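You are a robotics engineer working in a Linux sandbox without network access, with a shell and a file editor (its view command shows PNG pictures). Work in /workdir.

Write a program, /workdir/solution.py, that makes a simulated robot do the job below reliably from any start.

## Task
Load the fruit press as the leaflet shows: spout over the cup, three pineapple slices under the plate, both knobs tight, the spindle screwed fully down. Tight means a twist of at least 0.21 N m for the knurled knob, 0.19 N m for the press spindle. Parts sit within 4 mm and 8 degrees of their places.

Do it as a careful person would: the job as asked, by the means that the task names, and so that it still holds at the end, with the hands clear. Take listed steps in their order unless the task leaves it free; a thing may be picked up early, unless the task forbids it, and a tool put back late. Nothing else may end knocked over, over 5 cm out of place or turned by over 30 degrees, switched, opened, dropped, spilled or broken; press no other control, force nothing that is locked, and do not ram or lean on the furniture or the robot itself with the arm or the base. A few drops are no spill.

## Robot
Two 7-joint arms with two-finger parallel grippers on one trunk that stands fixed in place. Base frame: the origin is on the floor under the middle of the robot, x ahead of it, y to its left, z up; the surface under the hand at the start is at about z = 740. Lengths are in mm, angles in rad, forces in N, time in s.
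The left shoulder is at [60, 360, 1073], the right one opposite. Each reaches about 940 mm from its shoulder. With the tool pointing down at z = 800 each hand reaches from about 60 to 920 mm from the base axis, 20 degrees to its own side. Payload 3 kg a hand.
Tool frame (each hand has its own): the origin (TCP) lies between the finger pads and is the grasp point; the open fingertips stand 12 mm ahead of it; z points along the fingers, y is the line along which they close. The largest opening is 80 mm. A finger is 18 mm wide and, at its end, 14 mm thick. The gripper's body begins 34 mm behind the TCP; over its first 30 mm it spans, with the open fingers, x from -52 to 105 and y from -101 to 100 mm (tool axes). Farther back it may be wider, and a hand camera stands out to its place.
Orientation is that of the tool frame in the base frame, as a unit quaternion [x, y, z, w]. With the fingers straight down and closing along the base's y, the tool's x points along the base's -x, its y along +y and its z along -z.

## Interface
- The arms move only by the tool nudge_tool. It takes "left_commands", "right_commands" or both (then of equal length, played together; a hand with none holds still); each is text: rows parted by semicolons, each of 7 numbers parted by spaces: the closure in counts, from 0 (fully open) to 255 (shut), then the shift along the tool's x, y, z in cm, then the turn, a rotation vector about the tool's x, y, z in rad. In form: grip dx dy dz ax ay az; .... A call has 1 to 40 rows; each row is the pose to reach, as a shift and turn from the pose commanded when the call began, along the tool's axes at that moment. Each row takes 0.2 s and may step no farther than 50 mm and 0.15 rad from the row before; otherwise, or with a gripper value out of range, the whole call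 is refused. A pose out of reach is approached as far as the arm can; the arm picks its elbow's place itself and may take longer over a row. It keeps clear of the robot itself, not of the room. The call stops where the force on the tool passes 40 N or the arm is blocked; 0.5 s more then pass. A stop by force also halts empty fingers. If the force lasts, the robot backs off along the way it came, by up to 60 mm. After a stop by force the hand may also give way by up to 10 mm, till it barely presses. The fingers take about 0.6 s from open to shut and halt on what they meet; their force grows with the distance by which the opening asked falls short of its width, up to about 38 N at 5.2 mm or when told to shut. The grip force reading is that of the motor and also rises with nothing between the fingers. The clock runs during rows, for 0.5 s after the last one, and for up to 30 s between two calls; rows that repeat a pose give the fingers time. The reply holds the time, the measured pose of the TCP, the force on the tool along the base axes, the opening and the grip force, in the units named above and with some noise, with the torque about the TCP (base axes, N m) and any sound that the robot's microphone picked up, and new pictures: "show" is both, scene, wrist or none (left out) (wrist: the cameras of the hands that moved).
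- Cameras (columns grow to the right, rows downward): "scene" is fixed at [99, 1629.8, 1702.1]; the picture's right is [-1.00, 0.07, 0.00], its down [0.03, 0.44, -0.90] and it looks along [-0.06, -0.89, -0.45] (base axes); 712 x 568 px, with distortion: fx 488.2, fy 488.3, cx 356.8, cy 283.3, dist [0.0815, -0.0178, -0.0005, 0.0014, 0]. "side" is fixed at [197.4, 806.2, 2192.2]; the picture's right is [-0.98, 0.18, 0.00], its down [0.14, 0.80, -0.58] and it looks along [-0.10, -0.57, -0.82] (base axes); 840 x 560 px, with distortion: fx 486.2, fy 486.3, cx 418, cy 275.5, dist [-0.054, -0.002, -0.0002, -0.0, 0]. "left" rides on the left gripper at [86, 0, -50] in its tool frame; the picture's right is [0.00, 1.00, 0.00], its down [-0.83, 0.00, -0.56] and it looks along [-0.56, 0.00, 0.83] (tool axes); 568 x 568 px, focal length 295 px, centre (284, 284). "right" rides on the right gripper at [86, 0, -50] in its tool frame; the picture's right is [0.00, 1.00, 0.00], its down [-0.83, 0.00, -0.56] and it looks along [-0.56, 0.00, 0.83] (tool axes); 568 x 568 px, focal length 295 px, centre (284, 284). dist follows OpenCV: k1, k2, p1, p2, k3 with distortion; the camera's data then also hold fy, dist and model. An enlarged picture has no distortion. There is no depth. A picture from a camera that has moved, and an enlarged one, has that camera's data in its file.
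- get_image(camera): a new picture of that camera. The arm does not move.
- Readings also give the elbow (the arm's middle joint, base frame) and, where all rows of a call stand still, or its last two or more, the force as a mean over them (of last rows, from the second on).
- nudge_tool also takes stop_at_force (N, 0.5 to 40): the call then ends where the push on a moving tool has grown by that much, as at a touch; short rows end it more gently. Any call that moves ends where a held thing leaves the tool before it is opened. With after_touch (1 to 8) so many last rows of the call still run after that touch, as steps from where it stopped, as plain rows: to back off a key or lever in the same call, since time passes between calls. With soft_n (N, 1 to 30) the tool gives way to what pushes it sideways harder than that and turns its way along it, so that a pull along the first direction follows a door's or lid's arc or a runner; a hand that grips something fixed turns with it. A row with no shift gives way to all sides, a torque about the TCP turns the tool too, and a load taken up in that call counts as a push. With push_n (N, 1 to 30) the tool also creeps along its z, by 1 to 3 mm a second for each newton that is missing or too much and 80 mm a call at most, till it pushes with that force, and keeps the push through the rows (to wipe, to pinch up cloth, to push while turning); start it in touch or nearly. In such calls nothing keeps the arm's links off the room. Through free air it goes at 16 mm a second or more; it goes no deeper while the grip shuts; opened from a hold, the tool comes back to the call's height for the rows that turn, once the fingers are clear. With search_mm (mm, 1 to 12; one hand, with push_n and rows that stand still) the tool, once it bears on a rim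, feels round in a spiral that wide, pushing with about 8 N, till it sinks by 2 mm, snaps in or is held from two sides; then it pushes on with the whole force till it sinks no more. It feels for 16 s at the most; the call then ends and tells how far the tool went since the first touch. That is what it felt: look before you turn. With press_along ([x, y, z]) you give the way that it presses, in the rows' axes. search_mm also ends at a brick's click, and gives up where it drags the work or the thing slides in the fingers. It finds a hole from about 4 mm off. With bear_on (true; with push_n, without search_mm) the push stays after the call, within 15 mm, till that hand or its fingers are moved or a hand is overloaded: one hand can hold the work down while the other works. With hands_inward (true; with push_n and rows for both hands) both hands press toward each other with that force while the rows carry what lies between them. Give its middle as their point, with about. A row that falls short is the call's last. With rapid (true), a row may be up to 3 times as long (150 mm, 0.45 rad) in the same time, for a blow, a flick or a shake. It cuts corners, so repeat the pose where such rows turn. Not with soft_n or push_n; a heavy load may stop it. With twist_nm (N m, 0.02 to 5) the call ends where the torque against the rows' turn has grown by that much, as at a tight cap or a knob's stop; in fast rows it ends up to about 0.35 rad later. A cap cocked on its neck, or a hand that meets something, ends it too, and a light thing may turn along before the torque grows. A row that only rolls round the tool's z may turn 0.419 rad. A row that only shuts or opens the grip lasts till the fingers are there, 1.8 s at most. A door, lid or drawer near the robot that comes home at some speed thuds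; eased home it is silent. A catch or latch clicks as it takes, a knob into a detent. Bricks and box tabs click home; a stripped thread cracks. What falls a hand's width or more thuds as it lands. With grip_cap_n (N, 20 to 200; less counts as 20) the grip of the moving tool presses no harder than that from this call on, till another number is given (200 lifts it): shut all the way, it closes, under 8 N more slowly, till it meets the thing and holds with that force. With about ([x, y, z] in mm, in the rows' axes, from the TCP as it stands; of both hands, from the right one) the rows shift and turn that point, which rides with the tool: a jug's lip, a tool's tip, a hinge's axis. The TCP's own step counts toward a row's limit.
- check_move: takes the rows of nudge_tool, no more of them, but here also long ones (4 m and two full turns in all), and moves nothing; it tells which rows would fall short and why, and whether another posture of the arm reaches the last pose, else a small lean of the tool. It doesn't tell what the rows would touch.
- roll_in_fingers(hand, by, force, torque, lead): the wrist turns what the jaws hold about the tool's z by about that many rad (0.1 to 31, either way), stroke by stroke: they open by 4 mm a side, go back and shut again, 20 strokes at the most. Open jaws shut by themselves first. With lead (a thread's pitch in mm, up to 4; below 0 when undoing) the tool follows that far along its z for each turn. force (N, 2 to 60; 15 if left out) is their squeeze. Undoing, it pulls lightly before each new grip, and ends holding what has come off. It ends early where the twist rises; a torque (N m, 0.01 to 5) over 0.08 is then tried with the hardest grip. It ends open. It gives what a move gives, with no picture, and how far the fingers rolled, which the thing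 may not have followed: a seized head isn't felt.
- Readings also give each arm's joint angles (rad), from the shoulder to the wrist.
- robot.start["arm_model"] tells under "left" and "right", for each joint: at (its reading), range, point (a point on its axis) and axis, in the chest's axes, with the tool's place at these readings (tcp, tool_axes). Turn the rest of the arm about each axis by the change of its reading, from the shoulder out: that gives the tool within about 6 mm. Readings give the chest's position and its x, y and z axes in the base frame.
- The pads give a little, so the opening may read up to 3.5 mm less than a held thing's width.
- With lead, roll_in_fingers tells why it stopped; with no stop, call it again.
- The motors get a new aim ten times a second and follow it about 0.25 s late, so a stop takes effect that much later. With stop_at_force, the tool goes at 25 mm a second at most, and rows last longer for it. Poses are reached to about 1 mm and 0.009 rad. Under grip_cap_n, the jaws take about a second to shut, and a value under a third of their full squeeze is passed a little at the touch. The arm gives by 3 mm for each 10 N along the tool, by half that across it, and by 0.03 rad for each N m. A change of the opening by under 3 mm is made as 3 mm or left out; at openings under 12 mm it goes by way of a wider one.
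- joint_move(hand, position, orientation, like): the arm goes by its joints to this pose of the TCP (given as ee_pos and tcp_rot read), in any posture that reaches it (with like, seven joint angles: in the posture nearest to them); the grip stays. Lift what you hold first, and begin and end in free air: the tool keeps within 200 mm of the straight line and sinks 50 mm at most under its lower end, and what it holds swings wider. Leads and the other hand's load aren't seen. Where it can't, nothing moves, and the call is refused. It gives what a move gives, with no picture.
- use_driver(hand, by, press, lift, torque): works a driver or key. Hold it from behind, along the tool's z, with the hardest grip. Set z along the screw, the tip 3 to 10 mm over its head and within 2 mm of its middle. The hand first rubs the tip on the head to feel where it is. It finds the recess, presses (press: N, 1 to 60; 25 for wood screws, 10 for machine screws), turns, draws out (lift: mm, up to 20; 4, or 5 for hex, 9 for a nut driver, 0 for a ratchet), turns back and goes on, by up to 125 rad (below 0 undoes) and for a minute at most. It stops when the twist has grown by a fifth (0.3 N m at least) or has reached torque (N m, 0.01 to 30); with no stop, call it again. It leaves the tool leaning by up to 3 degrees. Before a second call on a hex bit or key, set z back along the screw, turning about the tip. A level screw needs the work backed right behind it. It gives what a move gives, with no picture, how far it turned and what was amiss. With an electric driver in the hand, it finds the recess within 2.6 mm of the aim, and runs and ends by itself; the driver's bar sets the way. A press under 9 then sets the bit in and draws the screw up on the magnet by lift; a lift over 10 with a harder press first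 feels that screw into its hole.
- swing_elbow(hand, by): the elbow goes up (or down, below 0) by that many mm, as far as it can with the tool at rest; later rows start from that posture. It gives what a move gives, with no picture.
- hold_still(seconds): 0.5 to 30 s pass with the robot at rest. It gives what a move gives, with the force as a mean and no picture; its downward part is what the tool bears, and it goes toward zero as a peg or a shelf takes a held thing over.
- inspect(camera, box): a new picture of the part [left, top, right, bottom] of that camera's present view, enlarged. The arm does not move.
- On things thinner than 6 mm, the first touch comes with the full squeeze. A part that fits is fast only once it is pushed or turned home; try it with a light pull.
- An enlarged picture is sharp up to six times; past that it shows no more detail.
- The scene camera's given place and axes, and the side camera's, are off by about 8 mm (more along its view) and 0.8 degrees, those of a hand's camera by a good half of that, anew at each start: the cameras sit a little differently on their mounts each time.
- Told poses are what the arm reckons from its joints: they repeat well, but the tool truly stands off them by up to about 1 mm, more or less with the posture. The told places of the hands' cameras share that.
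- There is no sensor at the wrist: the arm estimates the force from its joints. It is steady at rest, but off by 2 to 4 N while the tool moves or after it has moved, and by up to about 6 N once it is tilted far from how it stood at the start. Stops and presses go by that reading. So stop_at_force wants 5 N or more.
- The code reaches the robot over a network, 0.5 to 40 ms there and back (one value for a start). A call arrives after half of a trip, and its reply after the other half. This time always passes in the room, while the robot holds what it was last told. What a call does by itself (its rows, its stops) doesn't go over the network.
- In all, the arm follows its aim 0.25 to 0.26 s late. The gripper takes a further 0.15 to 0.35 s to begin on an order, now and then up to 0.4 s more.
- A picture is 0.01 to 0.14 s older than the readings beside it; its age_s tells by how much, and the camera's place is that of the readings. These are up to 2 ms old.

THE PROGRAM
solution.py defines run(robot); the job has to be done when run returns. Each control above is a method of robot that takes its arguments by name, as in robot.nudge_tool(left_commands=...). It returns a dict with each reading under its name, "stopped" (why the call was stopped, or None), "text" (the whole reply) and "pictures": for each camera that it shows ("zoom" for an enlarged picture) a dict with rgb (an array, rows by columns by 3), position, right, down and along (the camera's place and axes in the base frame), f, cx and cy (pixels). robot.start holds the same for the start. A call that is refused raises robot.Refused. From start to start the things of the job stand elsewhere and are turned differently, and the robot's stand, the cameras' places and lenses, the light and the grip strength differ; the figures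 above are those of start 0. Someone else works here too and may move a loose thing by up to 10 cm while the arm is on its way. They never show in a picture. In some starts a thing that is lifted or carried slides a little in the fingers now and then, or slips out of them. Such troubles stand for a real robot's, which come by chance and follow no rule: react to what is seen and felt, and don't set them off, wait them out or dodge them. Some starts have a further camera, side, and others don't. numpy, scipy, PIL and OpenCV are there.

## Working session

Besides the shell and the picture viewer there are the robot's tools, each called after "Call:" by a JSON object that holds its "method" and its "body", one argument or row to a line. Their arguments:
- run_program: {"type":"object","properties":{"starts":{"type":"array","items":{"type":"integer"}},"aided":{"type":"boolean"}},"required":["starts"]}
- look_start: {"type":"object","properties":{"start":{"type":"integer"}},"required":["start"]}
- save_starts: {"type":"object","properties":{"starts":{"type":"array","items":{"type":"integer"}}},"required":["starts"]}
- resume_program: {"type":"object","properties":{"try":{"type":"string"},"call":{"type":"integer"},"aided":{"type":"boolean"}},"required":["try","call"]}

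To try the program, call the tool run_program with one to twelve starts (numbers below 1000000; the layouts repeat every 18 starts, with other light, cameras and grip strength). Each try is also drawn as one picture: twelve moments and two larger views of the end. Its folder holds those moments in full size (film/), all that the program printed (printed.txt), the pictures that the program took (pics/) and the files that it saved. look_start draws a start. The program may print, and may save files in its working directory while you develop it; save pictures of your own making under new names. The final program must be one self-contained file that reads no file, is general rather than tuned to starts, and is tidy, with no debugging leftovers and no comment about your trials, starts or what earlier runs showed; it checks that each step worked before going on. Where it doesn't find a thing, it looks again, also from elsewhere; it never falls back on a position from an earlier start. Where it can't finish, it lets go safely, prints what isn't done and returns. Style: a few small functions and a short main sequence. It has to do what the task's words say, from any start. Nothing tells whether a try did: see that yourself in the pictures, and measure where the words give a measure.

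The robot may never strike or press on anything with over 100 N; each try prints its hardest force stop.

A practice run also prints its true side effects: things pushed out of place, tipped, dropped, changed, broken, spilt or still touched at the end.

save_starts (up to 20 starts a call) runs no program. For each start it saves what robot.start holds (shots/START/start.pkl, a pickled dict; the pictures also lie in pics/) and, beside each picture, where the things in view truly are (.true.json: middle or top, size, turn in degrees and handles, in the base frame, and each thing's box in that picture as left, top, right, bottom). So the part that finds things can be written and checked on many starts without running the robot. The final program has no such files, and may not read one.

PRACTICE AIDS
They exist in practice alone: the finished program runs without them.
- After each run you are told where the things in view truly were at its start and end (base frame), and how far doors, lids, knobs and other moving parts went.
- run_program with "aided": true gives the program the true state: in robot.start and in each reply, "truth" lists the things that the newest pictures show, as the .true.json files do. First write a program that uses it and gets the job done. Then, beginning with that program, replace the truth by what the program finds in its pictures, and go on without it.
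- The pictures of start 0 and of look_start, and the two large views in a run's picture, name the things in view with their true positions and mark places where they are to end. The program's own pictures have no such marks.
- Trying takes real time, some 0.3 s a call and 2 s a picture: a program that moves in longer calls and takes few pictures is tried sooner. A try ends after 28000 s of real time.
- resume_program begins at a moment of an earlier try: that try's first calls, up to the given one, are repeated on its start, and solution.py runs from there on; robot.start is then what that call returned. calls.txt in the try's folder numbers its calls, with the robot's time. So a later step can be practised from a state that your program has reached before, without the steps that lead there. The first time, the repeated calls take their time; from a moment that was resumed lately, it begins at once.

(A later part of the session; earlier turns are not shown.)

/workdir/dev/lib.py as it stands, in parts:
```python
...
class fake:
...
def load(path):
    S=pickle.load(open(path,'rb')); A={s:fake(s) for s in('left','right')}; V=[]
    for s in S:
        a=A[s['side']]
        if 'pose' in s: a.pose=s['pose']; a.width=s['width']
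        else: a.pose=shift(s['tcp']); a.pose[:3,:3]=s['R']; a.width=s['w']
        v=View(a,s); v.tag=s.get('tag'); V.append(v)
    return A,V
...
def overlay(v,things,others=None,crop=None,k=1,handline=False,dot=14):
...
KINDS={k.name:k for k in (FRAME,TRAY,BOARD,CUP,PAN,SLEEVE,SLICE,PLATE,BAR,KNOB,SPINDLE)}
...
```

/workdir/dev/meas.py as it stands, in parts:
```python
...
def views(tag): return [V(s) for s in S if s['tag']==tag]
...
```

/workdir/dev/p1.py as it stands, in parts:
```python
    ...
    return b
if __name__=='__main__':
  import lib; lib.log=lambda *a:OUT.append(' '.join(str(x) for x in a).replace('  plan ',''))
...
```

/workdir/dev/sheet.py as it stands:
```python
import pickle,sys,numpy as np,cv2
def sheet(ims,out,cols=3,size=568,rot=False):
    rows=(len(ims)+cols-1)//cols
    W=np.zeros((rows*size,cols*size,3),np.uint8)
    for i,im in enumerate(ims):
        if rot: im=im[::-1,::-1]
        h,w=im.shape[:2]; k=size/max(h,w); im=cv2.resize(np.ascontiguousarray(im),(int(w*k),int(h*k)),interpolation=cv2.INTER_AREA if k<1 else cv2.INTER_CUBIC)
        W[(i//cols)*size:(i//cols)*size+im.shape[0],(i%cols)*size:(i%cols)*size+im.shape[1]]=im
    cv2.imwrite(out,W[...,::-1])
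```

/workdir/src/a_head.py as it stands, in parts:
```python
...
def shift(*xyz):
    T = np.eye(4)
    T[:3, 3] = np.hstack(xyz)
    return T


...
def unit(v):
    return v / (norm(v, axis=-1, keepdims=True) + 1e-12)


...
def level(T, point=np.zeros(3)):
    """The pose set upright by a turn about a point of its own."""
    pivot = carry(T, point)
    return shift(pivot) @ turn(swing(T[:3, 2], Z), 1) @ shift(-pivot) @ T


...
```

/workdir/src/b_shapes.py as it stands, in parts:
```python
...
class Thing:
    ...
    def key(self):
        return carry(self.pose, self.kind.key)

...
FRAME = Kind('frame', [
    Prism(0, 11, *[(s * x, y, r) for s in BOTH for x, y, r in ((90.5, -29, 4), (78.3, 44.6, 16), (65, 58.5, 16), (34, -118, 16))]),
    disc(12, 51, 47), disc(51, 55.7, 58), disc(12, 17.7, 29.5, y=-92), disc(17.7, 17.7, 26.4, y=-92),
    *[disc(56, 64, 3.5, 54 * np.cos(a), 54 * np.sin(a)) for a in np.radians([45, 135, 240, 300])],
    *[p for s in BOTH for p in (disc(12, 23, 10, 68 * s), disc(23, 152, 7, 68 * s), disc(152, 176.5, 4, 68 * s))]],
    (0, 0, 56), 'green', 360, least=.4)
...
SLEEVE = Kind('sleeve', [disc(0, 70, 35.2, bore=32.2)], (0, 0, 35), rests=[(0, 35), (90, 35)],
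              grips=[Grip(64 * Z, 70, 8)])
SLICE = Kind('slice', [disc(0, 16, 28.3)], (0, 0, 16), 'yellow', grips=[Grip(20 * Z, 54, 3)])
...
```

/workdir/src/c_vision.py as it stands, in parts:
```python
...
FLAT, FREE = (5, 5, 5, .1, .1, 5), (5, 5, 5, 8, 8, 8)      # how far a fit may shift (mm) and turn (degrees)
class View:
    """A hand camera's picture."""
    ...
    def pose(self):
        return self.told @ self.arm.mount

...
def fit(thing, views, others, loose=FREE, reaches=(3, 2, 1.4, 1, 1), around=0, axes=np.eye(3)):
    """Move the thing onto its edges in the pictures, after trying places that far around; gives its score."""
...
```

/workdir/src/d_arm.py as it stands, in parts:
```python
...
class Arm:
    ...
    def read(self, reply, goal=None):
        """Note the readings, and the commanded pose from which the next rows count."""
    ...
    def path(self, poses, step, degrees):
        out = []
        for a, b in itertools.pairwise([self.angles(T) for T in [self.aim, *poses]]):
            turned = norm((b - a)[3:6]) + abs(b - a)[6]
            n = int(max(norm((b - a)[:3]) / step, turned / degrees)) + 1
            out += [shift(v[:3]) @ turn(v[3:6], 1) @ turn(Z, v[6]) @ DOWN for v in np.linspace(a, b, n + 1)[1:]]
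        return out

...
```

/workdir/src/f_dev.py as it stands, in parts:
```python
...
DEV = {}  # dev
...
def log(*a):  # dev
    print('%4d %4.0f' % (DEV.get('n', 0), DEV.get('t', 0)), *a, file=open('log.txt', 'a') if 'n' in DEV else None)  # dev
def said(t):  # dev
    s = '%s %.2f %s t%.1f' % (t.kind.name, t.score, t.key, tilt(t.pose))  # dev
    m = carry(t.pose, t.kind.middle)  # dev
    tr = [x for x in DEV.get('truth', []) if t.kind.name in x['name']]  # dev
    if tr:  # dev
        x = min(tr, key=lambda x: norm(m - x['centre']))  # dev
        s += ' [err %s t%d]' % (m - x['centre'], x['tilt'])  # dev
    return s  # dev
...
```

```bash
cd /workdir; cut -c1-190 runs/016_start0/log.txt | head -100; tail -8 runs/016_start4/log.txt | cut -c1-200; cat runs/016_start*/texts.txt | cut -c1-400 | head
```

```text
  46   60  stock tray 0.83 [709.  214.8 745.8] t0.0 [err [-1.  -0.2  1.8] t0]
  46   60  stock board 0.63 [ 643.2 -342.1  751.6] t0.0 [err [-0.2  0.5  1.6] t0]
  46   60  stock frame 0.70 [672.7  -5.8 798.1] t0.0 [err [0.5 0.5 1.4] t0]
  46   60  stock crossbar 0.83 [ 699.2 -386.   774.9] t0.0 [err [ 0.4 -0.2  0.8] t0]
  46   60  stock slice 0.92 [629.4 161.1 760.6] t0.0 [err [0.4 0.1 0.6] t0]
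  46   60  stock slice 0.92 [638.2 301.4 761.1] t0.0 [err [0.2 0.4 1.1] t0]
  46   60  stock slice 0.90 [502.4 182.6 756.5] t0.0 [err [ 0.4 -0.4  0.5] t0]
  46   60  stock pan 0.80 [762.  157.5 757.3] t0.0 [err [1.  0.4 2.3] t0]
  46   60  stock sleeve 0.67 [784.5 265.3 782.9] t0.0 [err [-0.5  0.3  3.9] t0]
  46   60  stock cup 0.81 [724.8 304.9 767.9] t0.0 [err [-0.2 -0.1  4.1] t0]
  46   60  stock spindle 0.45 [ 636.1 -272.8  779.1] t71.0 [err [ 0.1 -0.   3. ] t69]
  46   60  stock knob 0.66 [ 597.3 -398.5  764.7] t0.0 [err [0.3 0.5 2.2] t0]
  46   60  stock knob 0.57 [ 817.  -442.2  756.9] t52.2 [err [-0.1  0.6  0.8] t53]
  46   60  stock plate 0.76 [ 556.6 -462.   751.6] t11.4 [err [0.3 0.6 1.4] t11]
  52   97   track frame 0.69 [672.8  -5.7 796.9] t0.2 [err [0.7 0.5 0.1] t0] moved [ 0.1  0.1 -1.2] scores [np.float64(0.69)]
  52   97 INSTALL cup
  59  108   track cup 0.89 [725.6 305.2 765.7] t0.5 [err [0.6 0.2 1.9] t0] moved [ 0.8  0.3 -2.2] scores [np.float64(0.89)]
  59  108   seat cup [ 61.1 401.3  -7.2] 0.0
  73  108   plan left cost 4.0 room 8 w 51 pick [725.6 305.2 784.5  -9.8  -2.2   0.  -77.5] put [ 675.3  -97.7  791.7   -9.7    2.3    0.  -103.5] 50
  77  114   sight cup 0.85 [725.8 305.7 765.8] t0.0 [err [0.8 0.7 1.9] t0] moved [0.2 0.5 0. ]
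  81  120   grip 49.7
  86  128   hold same 0.71 best 0.75 tight [ 0.1  0.   0.2  0.  -0.1 -0. ] loose [-1.8  0.1  1.3  0.  -0.7  0. ] w 49.7
  86  128   track frame 0.70 [673.3  -6.2 797.7] t0.0 [err [1.  0.1 0.9] t0] moved [ 0.5 -0.5  0.8] scores [np.float64(0.7)]
  89  137   put short 0.5 off [ 0.5 -0.6]
  98  153   track frame 0.67 [672.7  -6.4 796.6] t0.1 [err [ 0.5 -0.1 -0.1] t0] moved [-0.7 -0.2 -1. ] scores [np.float64(0.67)]
  98  153   track cup 0.89 [675.  -98.8 772.5] t0.0 [err [ 0.  -0.8  0.7] t0] moved [-0.2 -0.4 -0.2] scores [np.float64(0.89), np.float64(0.89)]
  98  153   seat cup [-0.1 -0.5 -0. ] 0.0
  98  153 INSTALL pan
 106  166   track pan 0.83 [762.8 157.3 756.4] t0.4 [err [1.7 0.2 1.3] t0] moved [ 0.8 -0.2 -0.9] scores [np.float64(0.83)]
 106  166   seat pan [ 94.4 161.2 -51.2] 91.3
 108  166   plan left cost 5.6 room 8 w 21 pick [ 698.8  157.   759.4    0.    -0.     0.  -179.8] put [674.4 -70.3 810.7   0.   -0.    0.  -88.5] 2
 112  174   sight pan 0.80 [762.7 157.7 757. ] t0.0 [err [1.7 0.7 2. ] t0] moved [-0.   0.4  0.6]
 116  180   grip 20.6
 121  188   hold same 0.57 best 0.57 tight [-0.   0.2  0.  -0.1  0.   0. ] loose [-0.2  0.3 -0.2 -0.1  0.8  0.1] w 20.6
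 121  188   track frame 0.01 [667.3 -10.3 796.9] t0.3 [err [-4.5 -4.2  0. ] t0] moved [-5.4 -4.   0.3] scores [np.float64(0.01)]
 121  188 RETRY pan the press is not where it was
 123  190   plan left cost 1.0 room 8 w 21 pick [642.7 -70.8 947.4   0.   -0.2   0.  -88.2] put [ 437.1 -188.2  755.1    0.    -0.     0.  -105. ] 1
 125  193   hold same 0.64 best 0.63 tight [-0.   0.2  0.  -0.1  0.   0. ] loose [-0.2  0.3 -0.2 -0.1  0.8  0.1] w 20.6
 135  212   track frame 0.68 [672.8  -6.1 796.9] t0.1 [err [0.6 0.1 0.1] t0] moved [0.1 0.2 0.2] scores [np.float64(0.68)]
 143  226   track pan 0.77 [ 453.5 -126.9  751.8] t0.6 [err [ 0.8 -0.5  0.9] t0] moved [ 0.  -0.2 -1.1] scores [np.float64(0.77)]
 143  226   seat pan [-222.5 -114.7  -56.1] 16.8
 146  232   plan right cost 0.1 room 8 w 21 pick [ 436.7 -188.7  754.8    0.     0.     0.    74.8] put [674.5 -70.1 810.9   0.   -0.    0.   91.6] 2
 150  238   sight pan 0.73 [ 453.2 -126.6  751.1] t0.0 [err [ 0.5 -0.2  0.1] t0] moved [-0.3  0.3 -0.6]
 154  245   grip 20.6
 159  251   hold same 0.51 best 0.51 tight [-0.1 -0.  -0.1  0.  -0.1 -0. ] loose [-1.3 -0.1  0.3  0.1 -0.3 -0.2] w 20.6
 159  251   track frame 0.66 [672.9  -5.8 796.3] t0.2 [err [ 0.7  0.4 -0.5] t0] moved [ 0.1  0.4 -0.5] scores [np.float64(0.66)]
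 162  261   put short -0.3 off [ 0.4 -0.4]
 171  272   track frame 0.64 [672.8  -5.4 796.2] t0.1 [err [ 0.6  0.8 -0.6] t0] moved [-0.1  0.3 -0.2] scores [np.float64(0.64)]
 171  272   track pan 0.78 [673.1  -5.6 807.6] t0.1 [err [0.5 0.3 0.6] t0] moved [ 0.3 -0.2  0.5] scores [np.float64(0.78), np.float64(0.78)]
 171  272   seat pan [ 0.3 -0.2  0.5] 0.3
 171  272 INSTALL sleeve
 181  282   track sleeve 0.78 [785.4 265.8 780.5] t0.3 [err [0.4 0.8 1.5] t0] moved [ 1.   0.6 -2.4] scores [np.float64(0.78)]
 181  282   seat sleeve [119.5 268.3 -54.6] 0.0
 209  297   plan left cost 2.4 room 8 w 70 pick [785.4 265.8 809.5  -4.6  -8.9   0.  -27.5] put [672.8  -5.4 864.2   2.8  -9.6   0.   16.5] 25
 213  301   sight sleeve 0.81 [785.4 265.8 781.1] t0.0 [err [0.4 0.8 2.1] t0] moved [-0.  -0.1  0.5]
 217  307   grip 70.8
 222  313   hold same 0.62 best 0.63 tight [ 0.   0.1  0.1  0.   0.1 -0. ] loose [-0.1  0.2  0.2  0.   0.1  0. ] w 70.8
 222  313   track frame 0.54 [673.5  -6.1 796.7] t0.1 [err [ 1.3  0.2 -0.1] t0] moved [ 0.7 -0.7  0.5] scores [np.float64(0.54)]
 225  320    stop left stopped in row 17 (left hand): the force on the tool changed by as much as was asked; the commanded pose now lies on the row's line, as far along as the tool got [674.
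 225  320   put short 1.3 off [ 0.7 -0.1]
 234  334   track frame 0.64 [672.8  -5.6 796.4] t0.2 [err [ 0.7  0.6 -0.5] t0] moved [-0.7  0.5 -0.3] scores [np.float64(0.64)]
 234  334   track sleeve 0.83 [674.4  -6.1 835.6] t0.2 [err [ 0.4 -0.1  0.6] t0] moved [ 1.5 -0.6  0.2] scores [np.float64(0.83), np.float64(0.83)]
 234  334   seat sleeve [ 1.5 -0.6  0.2] 0.0
 234  334 INSTALL slice
 245  347   track slice 0.87 [629.7 161.7 761.2] t1.6 [err [0.7 0.5 1.2] t0] moved [0.3 0.5 0.5] scores [np.float64(0.87)]
 245  347   seat slice [-38.8 168.3 -59.2] 0.0
 267  361   plan left cost 0.9 room 8 w 54 pick [629.7 161.7 765.2  -6.1  -7.9   0.  -37.8] put [672.9  -5.7 885.7  -4.8  -8.8   0.  -28.5] 23
 271  366   sight slice 0.84 [629.2 161.8 762.1] t0.0 [err [0.2 0.8 2.1] t0] moved [-0.6  0.1  0.9]
 275  373   grip 53.5
 280  378   hold same 0.22 best 0.58 tight [-0. -0. -0.  0. -0. -0.] loose [-3.8 -0.   2.5  0.3 -2.  -0. ] w 53.3
 280  378   track frame 0.60 [673.1  -6.3 797. ] t0.1 [err [ 0.9 -0.   0.3] t0] moved [ 0.3 -0.8  0.6] scores [np.float64(0.6)]
 280  378   guide sleeve 0.55 [674.3  -6.1 836.7] t0.0 [err [ 0.3 -0.1  1.7] t0] [1.2 0.2]
 283  385   put short -0.9 off [ 0.4 -0.1]
 292  398   track frame 0.66 [673.3  -5.6 797.5] t0.2 [err [1.  0.5 0.7] t0] moved [0.2 0.7 0.5] scores [np.float64(0.66)]
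 292  398   track slice 0.62 [669.8  -5.6 820.9] t3.1 [err [0.2 0.2 0.9] t0] moved [-3.5  0.  -0.6] scores [np.float64(0.6), np.float64(0.62)]
 292  398   seat slice [-3.4  0.2 -0.6] 3.1
 298  418    stop right stopped in row 7 (right hand): the force on the tool changed by as much as was asked; the commanded pose now lies on the row's line, as far along as the tool got [672
 307  436   track frame 0.65 [673.3  -5.6 797.8] t0.1 [err [1.  0.6 1. ] t0] moved [ 0.  -0.   0.3] scores [np.float64(0.65)]
 307  436   track slice 0.54 [670.4  -4.5 822. ] t2.9 [err [-0.3  1.2  2. ] t0] moved [-2.2  0.7  0.8] scores [np.float64(0.54), np.float64(0.52), np.float64(-0.06)]
 307  436   seat slice [-2.9  1.2  0.2] 0.0
 313  452    stop right stopped in row 8 (right hand): the force on the tool changed by as much as was asked; the commanded pose now lies on the row's line, as far along as the tool got [671
 322  470   track frame 0.65 [673.3  -5.7 797.3] t0.1 [err [1.  0.5 0.5] t0] moved [ 0.  -0.1 -0.5] scores [np.float64(0.65)]
 322  470   track slice 0.55 [670.4  -4.7 822. ] t1.7 [err [-0.4  1.3  2. ] t0] moved [-2.9  1.   0.5] scores [np.float64(0.55), np.float64(0.53), np.float64(-0.04)]
 322  470   seat slice [-2.9  1.1  0.7] 0.0
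 327  482    stop right stopped in row 7 (right hand): the force on the tool changed by as much as was asked; the commanded pose now lies on the row's line, as far along as the tool got [672
 328  483    stop right stopped in row 3 (right hand): the force on the tool changed by as much as was asked; the commanded pose now lies on the row's line, as far along as the tool got [672
 329  484    stop right stopped in row 3 (right hand): the force on the tool changed by as much as was asked; the commanded pose now lies on the row's line, as far along as the tool got [672
 338  502   track frame 0.65 [673.2  -5.6 797.3] t0.1 [err [0.8 0.6 0.5] t0] moved [-0.1  0.2 -0. ] scores [np.float64(0.65)]
 338  502   track slice 0.55 [672.8  -4.7 822.2] t2.4 [err [1.5 1.5 2.3] t0] moved [-0.3  0.9  0.3] scores [np.float64(0.54), np.float64(0.55), np.float64(-0.05)]
 338  502   seat slice [-0.3  0.9  0.9] 0.0
 338  502 INSTALL slice
 344  509   track slice 0.88 [502.9 183.2 756.4] t1.3 [err [ 0.9 -0.   0.4] t0] moved [ 0.5  0.6 -0.1] scores [np.float64(0.88)]
 344  509   seat slice [-165.6  192.9  -81.9] 0.0
 348  509   plan left cost 0.7 room 8 w 54 pick [502.9 183.2 760.4  -8.8  -4.8   0.  -61.3] put [673.1  -5.7 887.2  -6.9  -7.2   0.  -43.6] 6
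 352  513   sight slice 0.85 [502.7 183.6 757.3] t0.0 [err [0.7 0.6 1.3] t0] moved [-0.2  0.4  0.9]
 356  520   grip 53.8
 361  526   hold same 0.41 best 0.68 tight [-0.   0.  -0.  -0.  -0.1  0. ] loose [-3.7 -0.2  2.2  0.1 -2.1 -0. ] w 53.3
 361  526   track frame 0.62 [673.1  -6.1 797.4] t0.1 [err [0.9 0.1 0.6] t0] moved [-0.  -0.5  0. ] scores [np.float64(0.62)]
 361  526   guide sleeve 0.68 [674.7  -5.7 836.6] t0.0 [err [0.7 0.3 1.6] t0] [1.6 0.5]
 364  532   put short -0.6 off [ 0.5 -0.1]
  89  148 INSTALL pan
  95  154   track pan 0.82 [676.  139.4 754.3] t0.8 [err [-0.  -1.  -0.8] t0] moved [ 0.1 -0.5 -1.6] scores [np.float64(0.82)]
  95  154   seat pan [-190.8   44.   -53.2] 2.6
  95  154   no plan
  95  154   no plan
  95  154   no plan
  95  154 FAILED there is no way to take or put down the pan
  96  163 END
225 time: 319.8
left_ee_pos: [674.3, -6.2, 865.7]
left_tcp_rot: [-0.143, 0.986, 0.013, 0.087]
left_contact_force: [1.9, 1.0, 1.6]
left_torque: [-0.13, 0.3, 0.07]
left_width: 70.8
left_finger_force: 38.0
left_joint angles: [0.616, 0.7, -0.068, 1.62, -0.134, 0.71, 0.951]
left_elbow: [281.0, 210.9, 1261.0]
right_ee_pos: [398.7, -448.6, 1078.7]
```

```bash
cd /workdir && cat > dev/lg.sh <<'E'
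#!/bin/sh
# lg.sh run from to
awk -v a=${2:-0} -v b=${3:-99999} '$1>=a && $1<=b' /workdir/runs/$1/log.txt | sed 's/np.float64//g; s/  */ /g; s/\[ /[/g; s/ \]/]/g; s/stopped in row [0-9]* ([a-z]* hand)://; s/; the commanded pose now lies on the row.s line, as far along as the tool got//; s/the force on the tool changed by as much as was asked/FORCE/' | cut -c1-${W:-170}
E
chmod +x dev/lg.sh; dev/lg.sh 016_start0 364 470; echo; dev/lg.sh 016_start1 190 300; dev/lg.sh 016_start4 0 60; grep -v '^left_\|^right_' runs/016_start0/texts.txt | head -8 | cut -c1-300
cat > dev/rv.py <<'E'
from lib import *
def rviews(run):
    out=[]; f=open(f'/workdir/runs/{run}/views.pkl','rb')
    while True:
        try: d=pickle.load(f)
        except EOFError: break
        v=View.__new__(View); v.arm=fake(d['side']); v.arm.mount=d['mount']; v.f,v.centre,v.told,v.tool,v.width,v.cache=d['f'],d['centre'],d['told'],d['pose'],d['width'],{}
        v.n=d['n']; v.d=d; v.path=f"/workdir/runs/{run}/pics/{d['n']:03d}_{d['side']}.png"
        v.things=[Thing(KINDS[n],p) for n,p in d['things'] if n in KINDS]
        v.load=None
        if d['load'] is not None: n,p=d['things'][d['load']]; v.load=[t for t in v.things if t.pose is p][0]
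        out.append(v)
    return out
def px(v):
    v.rgb=cv2.imread(v.path)[...,::-1].copy(); return v
def grid_im(ims,cols,path='/workdir/pics/o.png'):
    while len(ims)%cols: ims.append(ims[0]*0)
    cv2.imwrite(path,np.vstack([np.hstack(ims[i:i+cols]) for i in range(0,len(ims),cols)])[...,::-1])
if __name__=='__main__':
    V={v.n:v for v in rviews(sys.argv[1])}; ims=[]
    for n in sys.argv[2:]:
        v=px(V[max(k for k in V if k<=int(n))]); im=overlay(v,v.things,dot=8); cv2.putText(im,str(v.n),(5,20),0,.7,(255,255,0),2); ims.append(im)
    grid_im(ims,min(len(ims),3))
E
python3 dev/rv.py 016_start0 121 159 222 280 292 361
```

```text
 364 532 put short -0.6 off [0.5 -0.1]
 373 546 track frame 0.66 [673.3 -5.7 797.3] t0.1 [err [1. 0.5 0.5] t0] moved [0.2 0.3 -0.] scores [(0.66)]
 373 546 track slice 0.76 [675.8 -7.4 836.4] t4.7 [err [-0.1 -0. -0.6] t0] moved [2.5 -1.6 -2.] scores [(0.76), (0.76)]
 373 546 seat slice [2.5 -1.6 -2.] 4.7
 379 560 stop right  FORCE [675. -6.9 850.] of [674.6 -7.2 845.4] w 0.0
 388 578 track frame 0.65 [673.2 -5.5 797.1] t0.1 [err [0.8 0.7 0.3] t0] moved [-0.1 0.3 -0.2] scores [(0.65)]
 388 578 track slice 0.77 [672.5 -3.6 835.6] t6.8 [err [0.9 -0.5 -1.4] t0] moved [-0.3 0.6 -0.6] scores [(0.77), (0.76)]
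 388 578 seat slice [-0.6 1.9 -2.5] 6.8
 393 590 stop right  FORCE [673. -5.2 882.8] of [673.2 -5.4 853.6] w 0.0
 394 592 stop right  FORCE [673.1 -5.1 882.4] of [673.2 -5.4 853.6] w 0.0
 395 593 stop right  FORCE [673.4 -5.4 882.1] of [673.2 -5.4 844.6] w 0.0
 404 610 track frame 0.66 [672.8 -5.5 796.8] t0.2 [err [0.5 0.7 0.] t0] moved [-0.3 0. -0.3] scores [(0.66)]
 404 610 track slice 0.77 [672.4 -3.7 835.1] t7.2 [err [0.8 -0.6 -1.8] t0] moved [0.4 0.1 -0.2] scores [(0.77), (0.74)]
 404 610 seat slice [-0.3 1.8 -2.7] 7.2
 409 622 stop right  FORCE [672.3 -5.9 882.6] of [673. -5.5 853.1] w 0.0
 410 623 stop right  FORCE [672.6 -5.4 882.1] of [673. -5.5 853.1] w 0.0
 411 624 stop right  FORCE [672.7 -5.7 882.4] of [673. -5.5 844.1] w 0.0
 420 642 track frame 0.66 [672.5 -5.1 795.6] t0.2 [err [0.2 1.1 -1.2] t0] moved [-0.3 0.4 -1.2] scores [(0.66)]
 420 642 track slice 0.78 [672.1 -3.2 833.3] t7.4 [err [0.5 -0.2 -3.6] t0] moved [0.5 0.1 -0.6] scores [(0.78), (0.75)]
 420 642 seat slice [-0.3 1.9 -3.3] 7.4
 425 654 stop right  FORCE [672.4 -4.1 883.1] of [672.7 -5.2 851.3] w 0.0
 426 655 stop right  FORCE [672.6 -4.3 882.6] of [672.7 -5.2 851.3] w 0.0
 427 656 stop right  FORCE [672.3 -4.5 882.9] of [672.7 -5.2 842.3] w 0.0
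 436 673 track frame 0.66 [672.6 -5.2 794.8] t0.2 [err [0.4 0.9 -2.1] t0] moved [0.1 -0.1 -0.8] scores [(0.66)]
 436 673 track slice 0.76 [672.3 -3.5 832.8] t7.3 [err [0.6 -0.5 -4.2] t0] moved [0.5 -0.2 0.3] scores [(0.76), (0.74)]
 436 673 seat slice [-0.3 1.8 -3.] 7.3
 441 685 stop right  FORCE [673. -5.2 883.] of [672.8 -5.4 850.8] w 0.0
 442 686 stop right  FORCE [673. -5.3 881.9] of [672.8 -5.4 850.8] w 0.0
 443 688 stop right  FORCE [672.7 -5.8 882.4] of [672.8 -5.4 841.8] w 0.0
 452 699 track frame 0.62 [672.6 -5.7 795.5] t0.1 [err [0.4 0.5 -1.3] t0] moved [0. -0.5 0.7] scores [(0.62)]
 452 699 track slice 0.73 [671.9 -4.3 834.7] t7.0 [err [0.3 0.6 -2.3] t0] moved [-0.1 -0.4 1.2] scores [(0.61), (0.73)]
 452 699 seat slice [-0.7 1.5 -1.8] 7.0
 456 709 stop right  FORCE [672.8 -3.4 883.6] of [672.7 -4.2 852.7] w 0.0
 457 710 stop right  FORCE [673.4 -3.1 882.9] of [672.7 -4.2 852.7] w 0.0
 458 712 stop right  FORCE [672.7 -3.7 883.3] of [672.7 -4.2 843.7] w 0.0
 467 725 track frame 0.63 [672.6 -5.7 796.1] t0.1 [err [0.3 0.5 -0.7] t0] moved [-0.1 0. 0.6] scores [(0.63)]
 467 725 track slice 0.78 [671.9 -4.5 834.1] t9.4 [err [0.3 0.8 -2.8] t0] moved [0.1 3. -1.2] scores [(0.78), (0.75)]
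 467 725 seat slice [-0.7 1.3 -3.] 9.4

 194 302 hold same 0.40 best 0.72 tight [0. -0.1 0. 0. -0. 0.] loose [-3.4 0.3 2.8 -0.1 -2.4 -0.] w 53.8
 194 302 track frame 0.63 [678.2 -180.3 795.9] t0.2 [err [0.4 -0.2 -0.9] t0] moved [-0.2 -0.2 -0.2] scores [(0.63)]
 194 302 guide sleeve 0.56 [677.7 -179.4 834.9] t0.0 [err [-0.3 -0.4 -0.1] t0] [-0.5 0.7]
 197 309 put short -1.3 off [-0.3 -0.2]
 206 319 track frame 0.63 [678. -180.4 795.6] t0.1 [err [0.2 -0.3 -1.1] t0] moved [-0.2 -0. -0.2] scores [(0.63)]
 206 319 track slice 0.68 [679. -179.8 819.8] t1.9 [err [3.1 1.9 -0.2] t0] moved [1.1 0.5 0.2] scores [(0.67), (0.68)]
 206 319 seat slice [-0.5 1.1 0.2] 0.0
 206 319 INSTALL slice
 213 332 track slice 0.85 [411.7 37.6 755.9] t1.2 [err [-0.1 -0.4 -0.1] t0] moved [-0.6 0.2 -0.4] scores [(0.85)]
 213 332 seat slice [-217.9 -266.3 -80.7] 0.0
 216 336 plan right cost 0.0 room 8 w 54 pick [411.7 37.6 759.9 0. 0. 0. 99.8] put [677.9 -180.3 883.3 0. -0. 0. 60.] 2
 220 342 sight slice 0.88 [412. 37.8 755.8] t0.0 [err [-0. -0.2 -0.2] t0] moved [0.3 0.2 -0.1]
 224 349 grip 53.4
 229 355 hold same 0.55 best 0.72 tight [-0. -0. -0. 0. -0. 0.] loose [-3. 0.3 2.6 -0.2 -2.7 -0.] w 53.4
 229 355 track frame 0.63 [678.1 -180.2 795.5] t0.2 [err [0.4 -0.1 -1.2] t0] moved [0.2 0.2 -0.2] scores [(0.63)]
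 229 355 guide sleeve 0.59 [677.8 -179.3 834.9] t0.0 [err [-0.2 -0.3 -0.1] t0] [-0.4 0.7]
 232 362 put short -0.9 off [0.4 0.]
 241 372 track frame 0.61 [678.2 -180.3 795.9] t0.1 [err [0.4 -0.3 -0.8] t0] moved [0. -0.1 0.4] scores [(0.61)]
 241 372 track slice 0.72 [676.7 -181.8 834.4] t7.4 [err [-0.7 0.2 -2.5] t0] moved [-1.5 -1.5 -2.5] scores [(0.72), (0.71)]
 241 372 seat slice [1.5 -1.5 -2.5] 7.4
 246 381 stop right  FORCE [677.5 -179.6 850.1] of [677.1 -180.1 843.4] w 0.0
 255 392 track frame 0.63 [678.1 -180.3 795.8] t0.1 [err [0.3 -0.2 -1.] t0] moved [-0. 0. -0.1] scores [(0.63)]
 255 392 track slice 0.77 [677.4 -182. 833.4] t10.1 [err [-1. 0.4 -3.4] t0] moved [-1.4 0.2 -0.9] scores [(0.77), (0.74)]
 255 392 seat slice [1.7 -0.7 -3.4] 10.1
 260 402 stop right  FORCE [677.5 -180.3 849.9] of [677.4 -179.7 842.4] w 0.0
 269 414 track frame 0.64 [678.3 -180.4 795.9] t0.1 [err [0.5 -0.3 -0.8] t0] moved [0.2 -0.1 0.1] scores [(0.64)]
 269 414 track slice 0.77 [677.8 -182.6 834.7] t6.9 [err [0.5 0.1 -2.3] t0] moved [-1.2 0.4 1.1] scores [(0.76), (0.77)]
 269 414 seat slice [2.3 -0.4 -2.3] 6.9
 274 421 stop right  FORCE [678.5 -180.7 850.1] of [678.7 -180.8 843.7] w 0.0
 283 433 track frame 0.64 [678.4 -180.4 795.8] t0.1 [err [0.5 -0.3 -1.] t0] moved [0.1 -0. -0.2] scores [(0.64)]
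 283 433 track slice 0.81 [676.5 -181.4 834.] t7.7 [err [0.3 0.3 -2.9] t0] moved [-0.5 0.4 -0.5] scores [(0.81), (0.8)]
 283 433 seat slice [1. -1.8 -2.7] 7.7
 288 441 stop right  FORCE [678.6 -180.3 850.1] of [678.2 -180.2 843.] w 0.0
 297 453 track frame 0.65 [678.2 -180.3 795.8] t0.1 [err [0.4 -0.3 -1.] t0] moved [-0.1 0.1 -0.] scores [(0.65)]
 297 453 track slice 0.80 [676.8 -181.2 834.3] t6.9 [err [0.6 0.4 -2.6] t0] moved [0.3 0.6 0.3] scores [(0.8), (0.8)]
 297 453 seat slice [0.9 -1.3 -2.5] 6.9
 46 60 stock tray 0.78 [621.2 193.1 748.9] t0.0 [err [-1.8 -3.9 4.9] t0]
 46 60 stock board 0.60 [535.6 -316.9 752.2] t0.0 [err [-0.5 0.5 2.2] t0]
 46 60 stock frame 0.64 [628.3 -50.9 798.7] t0.0 [err [0.6 -0.3 2.] t0]
 46 60 stock crossbar 0.81 [599. -350.1 777.] t0.0 [err [0.5 -0.2 2.9] t0]
 46 60 stock slice 0.93 [548.9 281. 759.7] t0.0 [err [-0.1 0. -0.3] t0]
 46 60 stock slice 0.92 [552.8 108.8 759.7] t0.0 [err [-0.2 -0.2 -0.3] t0]
 46 60 stock slice 0.91 [391.9 233.2 755.7] t0.0 [err [-0.1 0.2 -0.3] t0]
 46 60 stock pan 0.82 [676. 139.9 755.9] t0.0 [err [-0.1 -0.4 0.9] t0]
 46 60 stock sleeve 0.84 [696.4 247.9 780.5] t0.0 [err [-0.6 -0.1 1.5] t0]
 46 60 stock cup 0.77 [719.8 375.6 763.1] t0.0 [err [-1.2 -1.4 3.3] t0]
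 46 60 stock spindle 0.54 [688.7 -204.2 778.7] t73.4 [err [0.9 1.3 2.] t72]
 46 60 stock knob 0.66 [720.8 -321.7 754.8] t0.0 [err [-0.2 -0.7 2.3] t0]
 46 60 stock knob 0.43 [469.1 -440.4 756.5] t55.3 [err [-4.4 -0.9 0.5] t90]
 46 60 stock plate 0.62 [461. -340.8 753.6] t10.5 [err [-0.3 -0.8 3.5] t10]
 52 98 track frame 0.68 [628.4 -51. 796.3] t0.2 [err [0.6 -0.2 -0.5] t0] moved [0. -0. -2.5] scores [(0.68)]
 52 98 INSTALL cup
 59 109 track cup 0.84 [721.3 377.1 761.7] t1.4 [err [0.3 0.1 1.8] t0] moved [1.5 1.5 -1.4] scores [(0.84)]
 59 109 seat cup [-430.1 174.8 -10.6] 0.0
225 time: 319.8
left joints allow a turn about the tool's z of: [5.061, -1.571]
chest position: [0.0, -0.1, 1073.0]
chest axes: [[1.0, 0.0, 0.0], [0.0, 1.0, 0.0], [0.0, 0.0, 1.0]]
stopped in row 17 (left hand): the force on the tool changed by as much as was asked; the commanded pose now lies on the row's line, as far along as the tool got
298 time: 418.0
right joints allow a turn about the tool's z of: [2.967, -3.491]
chest position: [0.0, -0.1, 1073.0][ WARN:0@0.360] global loadsave.cpp:275 findDecoder imread_('/workdir/runs/016_start0/pics/159_right.png'): can't open/read file: check file path/integrity
Traceback (most recent call last):
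  File "/workdir/dev/rv.py", line 22, in <module>
    v=px(V[max(k for k in V if k<=int(n))]); im=overlay(v,v.things,dot=8); cv2.putText(im,str(v.n),(5,20),0,.7,(255,255,0),2); ims.append(im)
  File "/workdir/dev/rv.py", line 15, in px
    v.rgb=cv2.imread(v.path)[...,::-1].copy(); return v
          ~~~~~~~~~~~~~~~~~~^^^^^^^^^^
TypeError: 'NoneType' object is not subscriptable
```

View /workdir/pics/o.png

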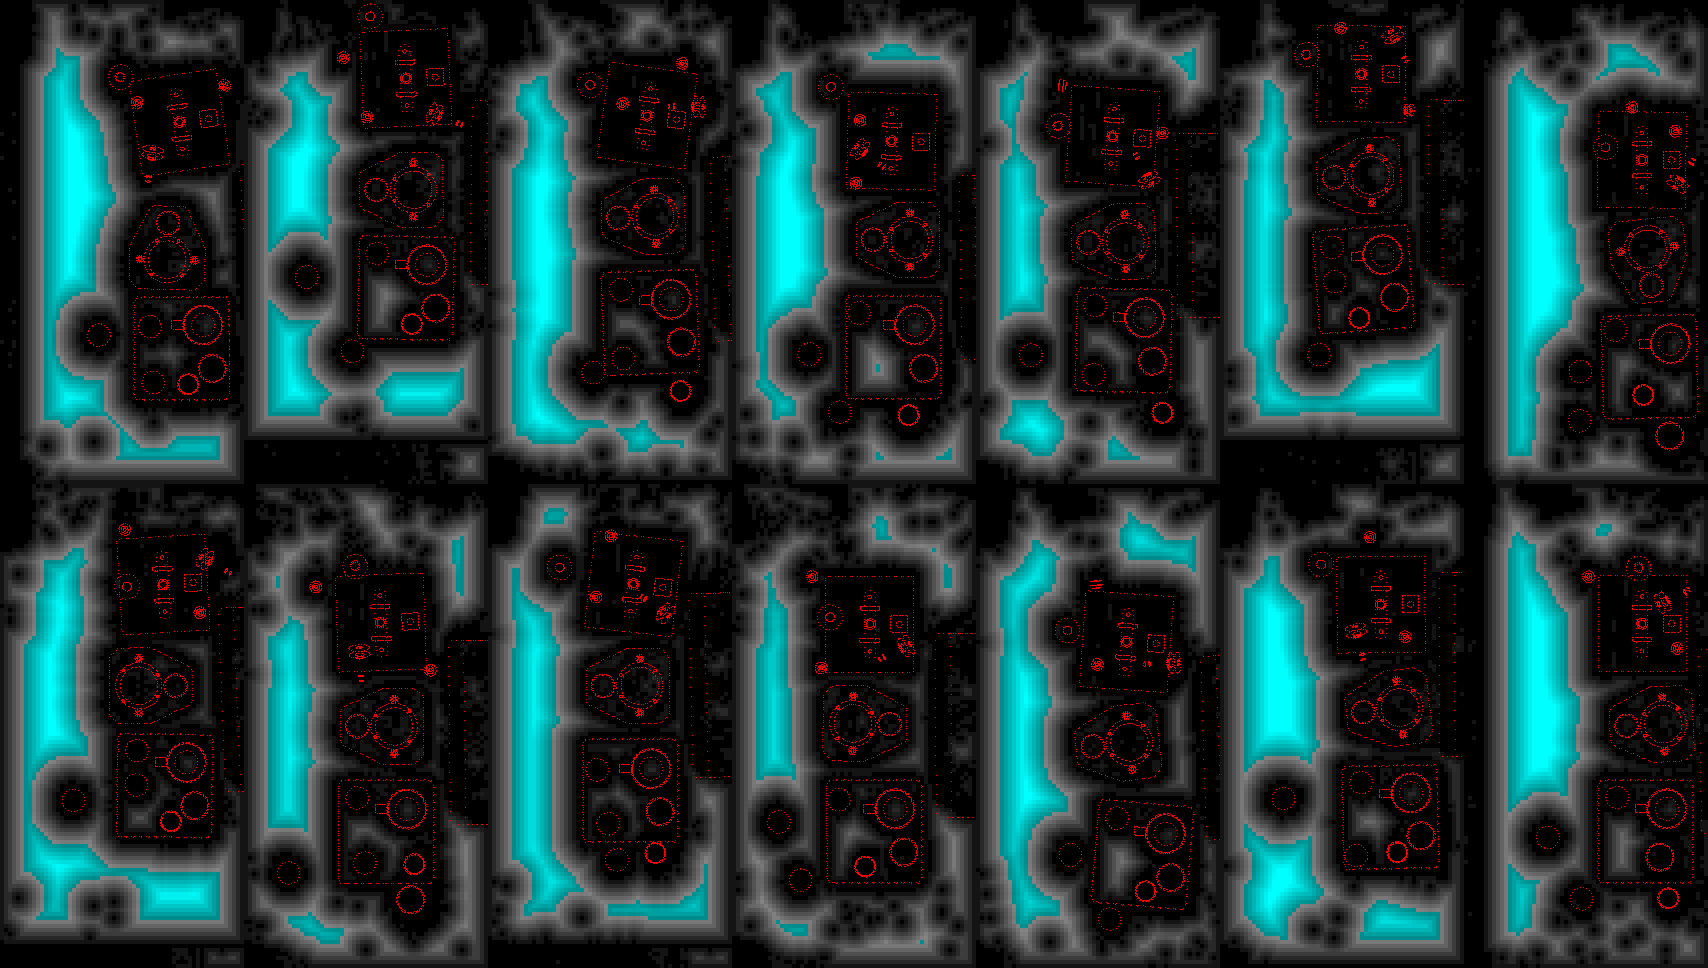

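```bash
cd /workdir && ls runs/016_start0/pics | grep png | tr '\n' ' '; python3 -c "
import sys; sys.path.insert(0,'dev')
from rv import *
print([v.n for v in rviews('016_start0')])"; sed -n '118,124p;156,160p' runs/016_start0/calls.txt | cut -c1-150
```

```text
000_left.png 000_right.png 000_scene.png 000_side.png 006_left.png 009_left.png 013_left.png 016_left.png 020_left.png 023_left.png 027_left.png 033_right.png 036_right.png 040_right.png 043_right.png 047_right.png 050_right.png 054_right.png 058_right.png 062_right.png 067_left.png 070_left.png 087_left.png 089_left.png 098_left.png 100_left.png 111_right.png 115_right.png 121_left.png 124_left.png 129_left.png 131_left.png 139_left.png 141_left.png 146_left.png 154_right.png 157_right.png 163_left.png 166_left.png 172_right.png 174_right.png 182_right.png 184_right.png 194_right.png 197_right.png 203_left.png 208_left.png 239_left.png 241_left.png 249_left.png 251_left.png 261_right.png 264_right.png 270_left.png 276_left.png 301_left.png 303_left.png 310_left.png 312_left.png 322_left.png 325_left.png 339_left.png 342_left.png 355_left.png 358_left.png 372_left.png 375_left.png 379_left.png 382_left.png 388_left.png 390_left.png 397_left.png 399_left.png 409_left.png 412_left.png 425_left.png 428_left.png 442_left.png 445_left.png 459_left.png 462_left.png 476_left.png 479_left.png 493_right.png 496_right.png 508_right.png 511_right.png 524_right.png 527_right.png 539_right.png 543_right.png [5, 8, 11, 14, 17, 20, 23, 28, 31, 34, 37, 40, 43, 46, 49, 52, 56, 59, 75, 77, 84, 86, 95, 98, 103, 106, 110, 112, 119, 121, 125, 132, 135, 140, 143, 148, 150, 157, 159, 168, 171, 176, 181, 211, 213, 220, 222, 231, 234, 240, 245, 269, 271, 278, 280, 289, 292, 304, 307, 319, 322, 335, 338, 341, 344, 350, 352, 359, 361, 370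, 373, 385, 388, 401, 404, 417, 420, 433, 436, 449, 452, 464, 467, 479, 482, 494, 497]
118 186.6 s nudge_tool
119 186.6 s get_image
120 187.7 s nudge_tool
121 187.8 s get_image
122 190.1 s hold_still
123 190.1 s check_move
124 193.2 s nudge_tool
156 249.6 s nudge_tool
157 249.6 s get_image
158 250.8 s nudge_tool
159 250.8 s get_image
160 252.1 s nudge_tool
```

```bash
cd /workdir && python3 - <<'E'
s=open('dev/rv.py').read()
s=s.replace("    return out\n","""    ps=sorted((p for p in glob.glob(f'/workdir/runs/{run}/pics/*.png') if '/000_' not in p),key=lambda p:int(os.path.basename(p).split('_')[0]))
    for v,p in zip(out,ps): v.path=p; assert v.d['side'] in p
    return out
""")
open('dev/rv.py','w').write(s)
E
rm pics/o.png; python3 dev/rv.py 016_start0 121 159 222 280 292 361
```

```text
(no output)
```

View /workdir/pics/o.png

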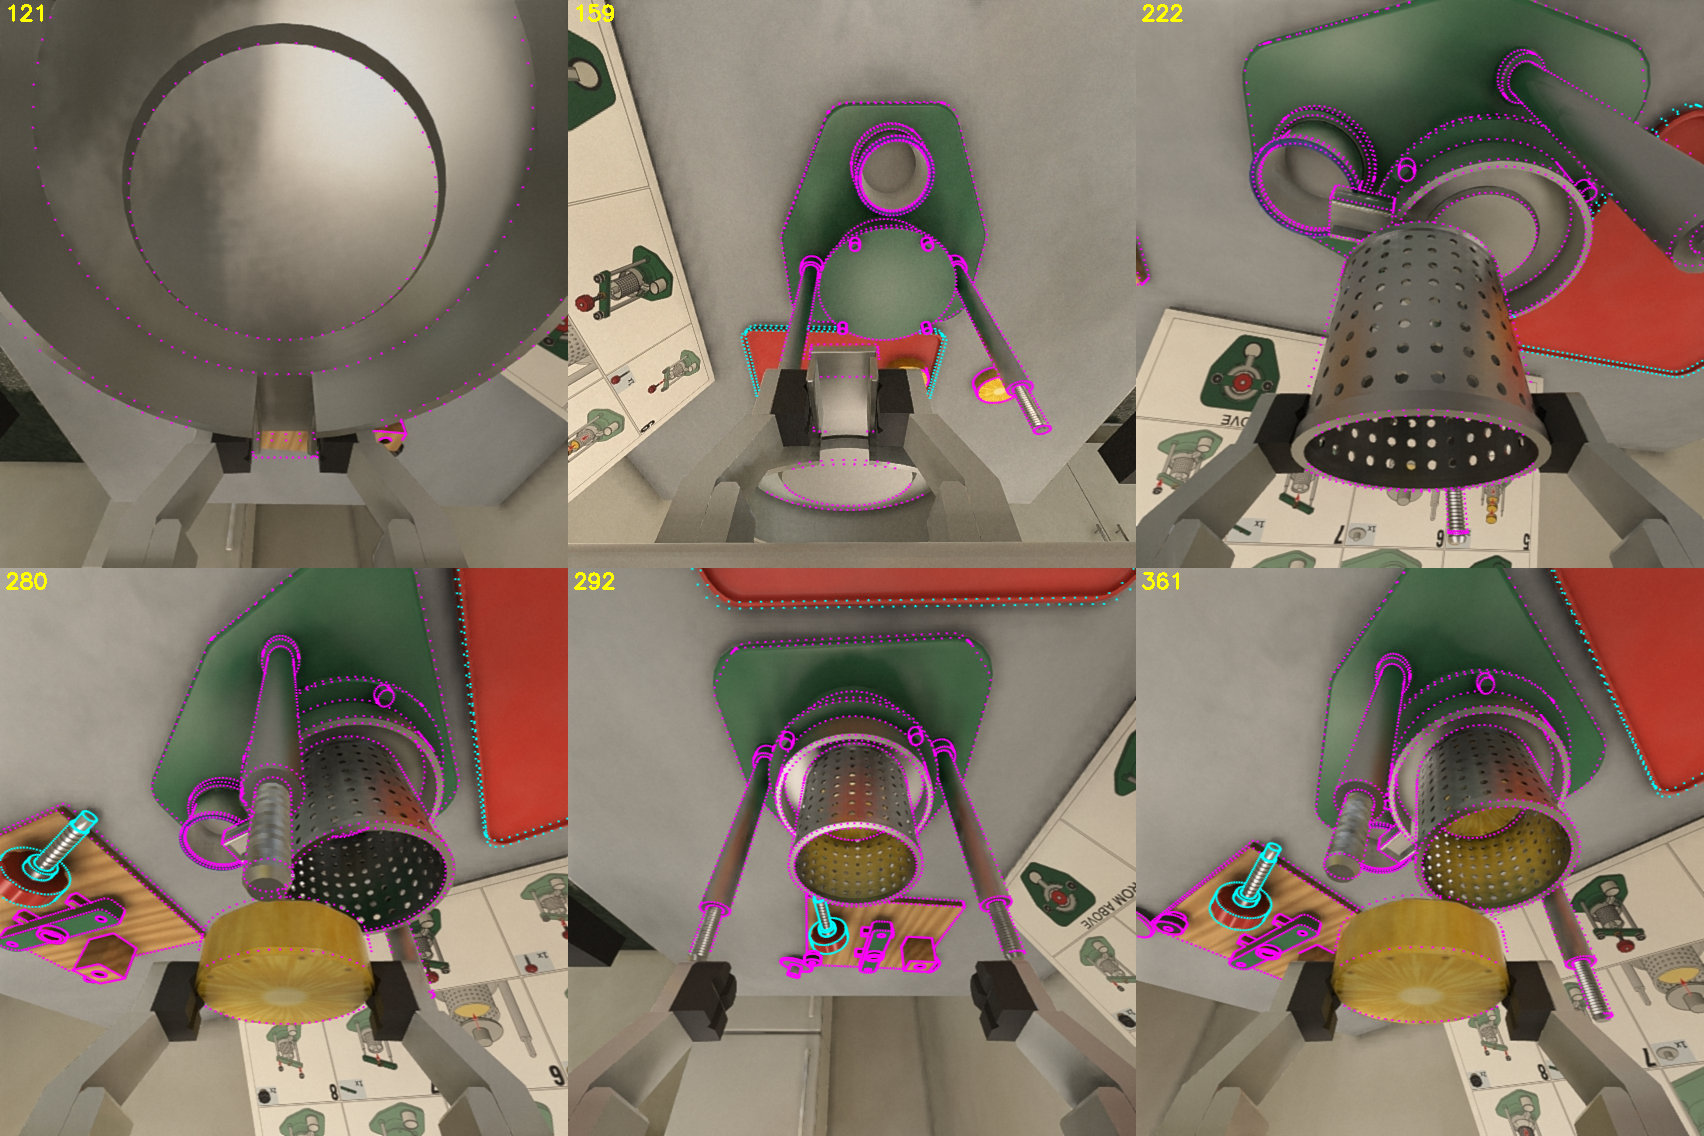

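```bash
cd /workdir && export OMP_NUM_THREADS=1; cat > dev/q1.py <<'E'
from rv import *
for run,pairs in (('016_start0',[(289,292),(304,307),(370,373),(385,388),(417,420),(464,467)]),('016_start1',None)):
    V={v.n:v for v in rviews(run)}; ns=sorted(V)
    if pairs is None: pairs=[(ns[ns.index(n)-1],n) for n in (206,241,255,269,283,297)]
    for p in pairs:
        vs=[px(V[n]) for n in p]; th=vs[-1].things; DEV['truth']=vs[-1].d['truth']
        s=max((t for t in th if t.kind is SLICE),key=lambda t:t.key[2]); o=[t for t in th if t is not s]
        fr=[t for t in th if t.kind is FRAME][0]; layer=round((s.key[2]-820)/17)
        out=[]
        for loose in (FREE,FLAT,(5,5,.1,.1,.1,1)):
            t=Thing(SLICE,level(fr.pose@shift(0,0,64+17*layer))); fit(t,vs,o,loose,around=5); out.append(said(t)[6:])
        print(p,[round(np.degrees(np.arccos(unit(v.pose[:3,3]-s.key)[2]))) for v in vs],' | '.join(out).replace('  ',' '))
E
python3 dev/q1.py
```

```text
(289, 292) [4, 40] 0.59 [669.77 -5.65 820.99] t2.1 [err [-0.01 0.17 0.99] t0] | 0.59 [669.85 -5.73 821.61] t0.0 [err [-0.15 0.27 1.61] t0] | 0.59 [669.84 -5.84 821.01] t0.0 [err [-0.16 0.16 1.01] t0]
(304, 307) [3, 40] 0.52 [670.41 -4.66 822.25] t1.8 [err [-0.34 1.29 2.26] t0] | 0.51 [670.58 -4.64 822.53] t0.0 [err [-0.42 1.36 2.53] t0] | 0.52 [670.46 -4.74 821.51] t0.0 [err [-0.54 1.26 1.51] t0]
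(370, 373) [4, 44] 0.76 [675.75 -7.34 836.41] t4.7 [err [-0.1  0.02 -0.56] t0] | 0.74 [675.92 -7.52 838.03] t0.0 [err [-0.08 0.48 1.03] t0] | 0.73 [676.02 -7.23 838.36] t0.0 [err [0.03 0.77 1.36] t0]
(385, 388) [3, 44] 0.76 [672.36 -3.73 836.46] t4.1 [err [ 0.58 -0.26 -0.52] t0] | 0.73 [672.44 -4.  837.63] t0.0 [err [ 0.44 -0.  0.63] t0] | 0.67 [672.55 -3.47 838.32] t0.0 [err [0.55 0.53 1.32] t0]
(417, 420) [4, 44] 0.76 [672.16 -3.37 834.42] t3.6 [err [ 0.21 0.13 -2.56] t0] | 0.71 [672.18 -3.51 835.7 ] t0.0 [err [ 0.18 0.49 -1.3 ] t0] | 0.53 [672.66 -2.51 837.83] t0.0 [err [0.66 1.49 0.83] t0]
(464, 467) [2, 42] 0.74 [671.96 -4.37 834.54] t7.5 [err [ 0.28 0.62 -2.39] t0] | 0.64 [672.4  -3.39 836.8 ] t0.0 [err [ 0.4  0.61 -0.2 ] t0] | 0.65 [672.3  -3.34 836.5 ] t0.0 [err [ 0.3  0.66 -0.5 ] t0]
(203, 206) [3, 42] 0.68 [ 679.04 -179.84 819.8 ] t1.9 [err [ 3.07 1.89 -0.19] t0] | 0.67 [ 678.92 -179.77 818.91] t0.0 [err [ 2.92 2.23 -1.09] t0] | 0.65 [ 679.12 -180.03 819.87] t0.0 [err [ 3.12 1.97 -0.13] t0]
(238, 241) [3, 43] 0.71 [ 676.68 -181.77 834.45] t7.5 [err [-0.71 0.2 -2.48] t0] | 0.68 [ 676.3 -181.  836.61] t0.0 [err [-0.7 -0.  -0.39] t0] | 0.69 [ 676.32 -180.99 836.48] t0.0 [err [-0.68 0.01 -0.52] t0]
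(252, 255) [3, 43] 0.74 [ 677.39 -181.78 834.05] t7.1 [err [-0.91 0.15 -2.89] t0] | 0.68 [ 677.15 -181.02 836.19] t0.0 [err [-0.85 -0.02 -0.81] t0] | 0.64 [ 677.11 -181.17 836.91] t0.0 [err [-0.89 -0.17 -0.09] t0]
(266, 269) [3, 43] 0.77 [ 677.8 -182.56 834.66] t6.9 [err [ 0.49 0.11 -2.28] t0] | 0.70 [ 678.24 -181.96 836.46] t0.0 [err [ 0.24 0.04 -0.54] t0] | 0.69 [ 678.16 -181.93 836.81] t0.0 [err [ 0.16 0.07 -0.19] t0]
(280, 283) [3, 43] 0.80 [ 676.48 -181.23 834.45] t6.5 [err [ 0.23 0.26 -2.5 ] t0] | 0.72 [ 677.35 -180.83 836.2 ] t0.0 [err [ 0.35 0.17 -0.8 ] t0] | 0.69 [ 677.34 -181.12 836.94] t0.0 [err [ 0.34 -0.12 -0.06] t0]
(294, 297) [2, 43] 0.80 [ 676.82 -181.19 834.29] t7.0 [err [ 0.56 0.43 -2.65] t0] | 0.69 [ 677.52 -180.61 836.2 ] t0.0 [err [ 0.52 0.39 -0.8 ] t0] | 0.72 [ 677.21 -181.04 836.79] t0.0 [err [ 0.21 -0.04 -0.21] t0]
```

```bash
cd /workdir && export OMP_NUM_THREADS=1; python3 - <<'E'
import sys; sys.path.insert(0,'dev')
from rv import *
ims=[]
for run,ns in (('016_start1',(203,238,241)),('016_start0',(289,370,385))):
    V={v.n:v for v in rviews(run)}
    for n in ns:
        v=px(V[n]); s=[t for t in v.things if t.kind is SLEEVE][0]
        ims.append(cv2.resize(overlay(v,[],crop=(s.key+10*Z,48),k=3),(420,420)))
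grid_im(ims,3)
E
```

```text
(no output)
```

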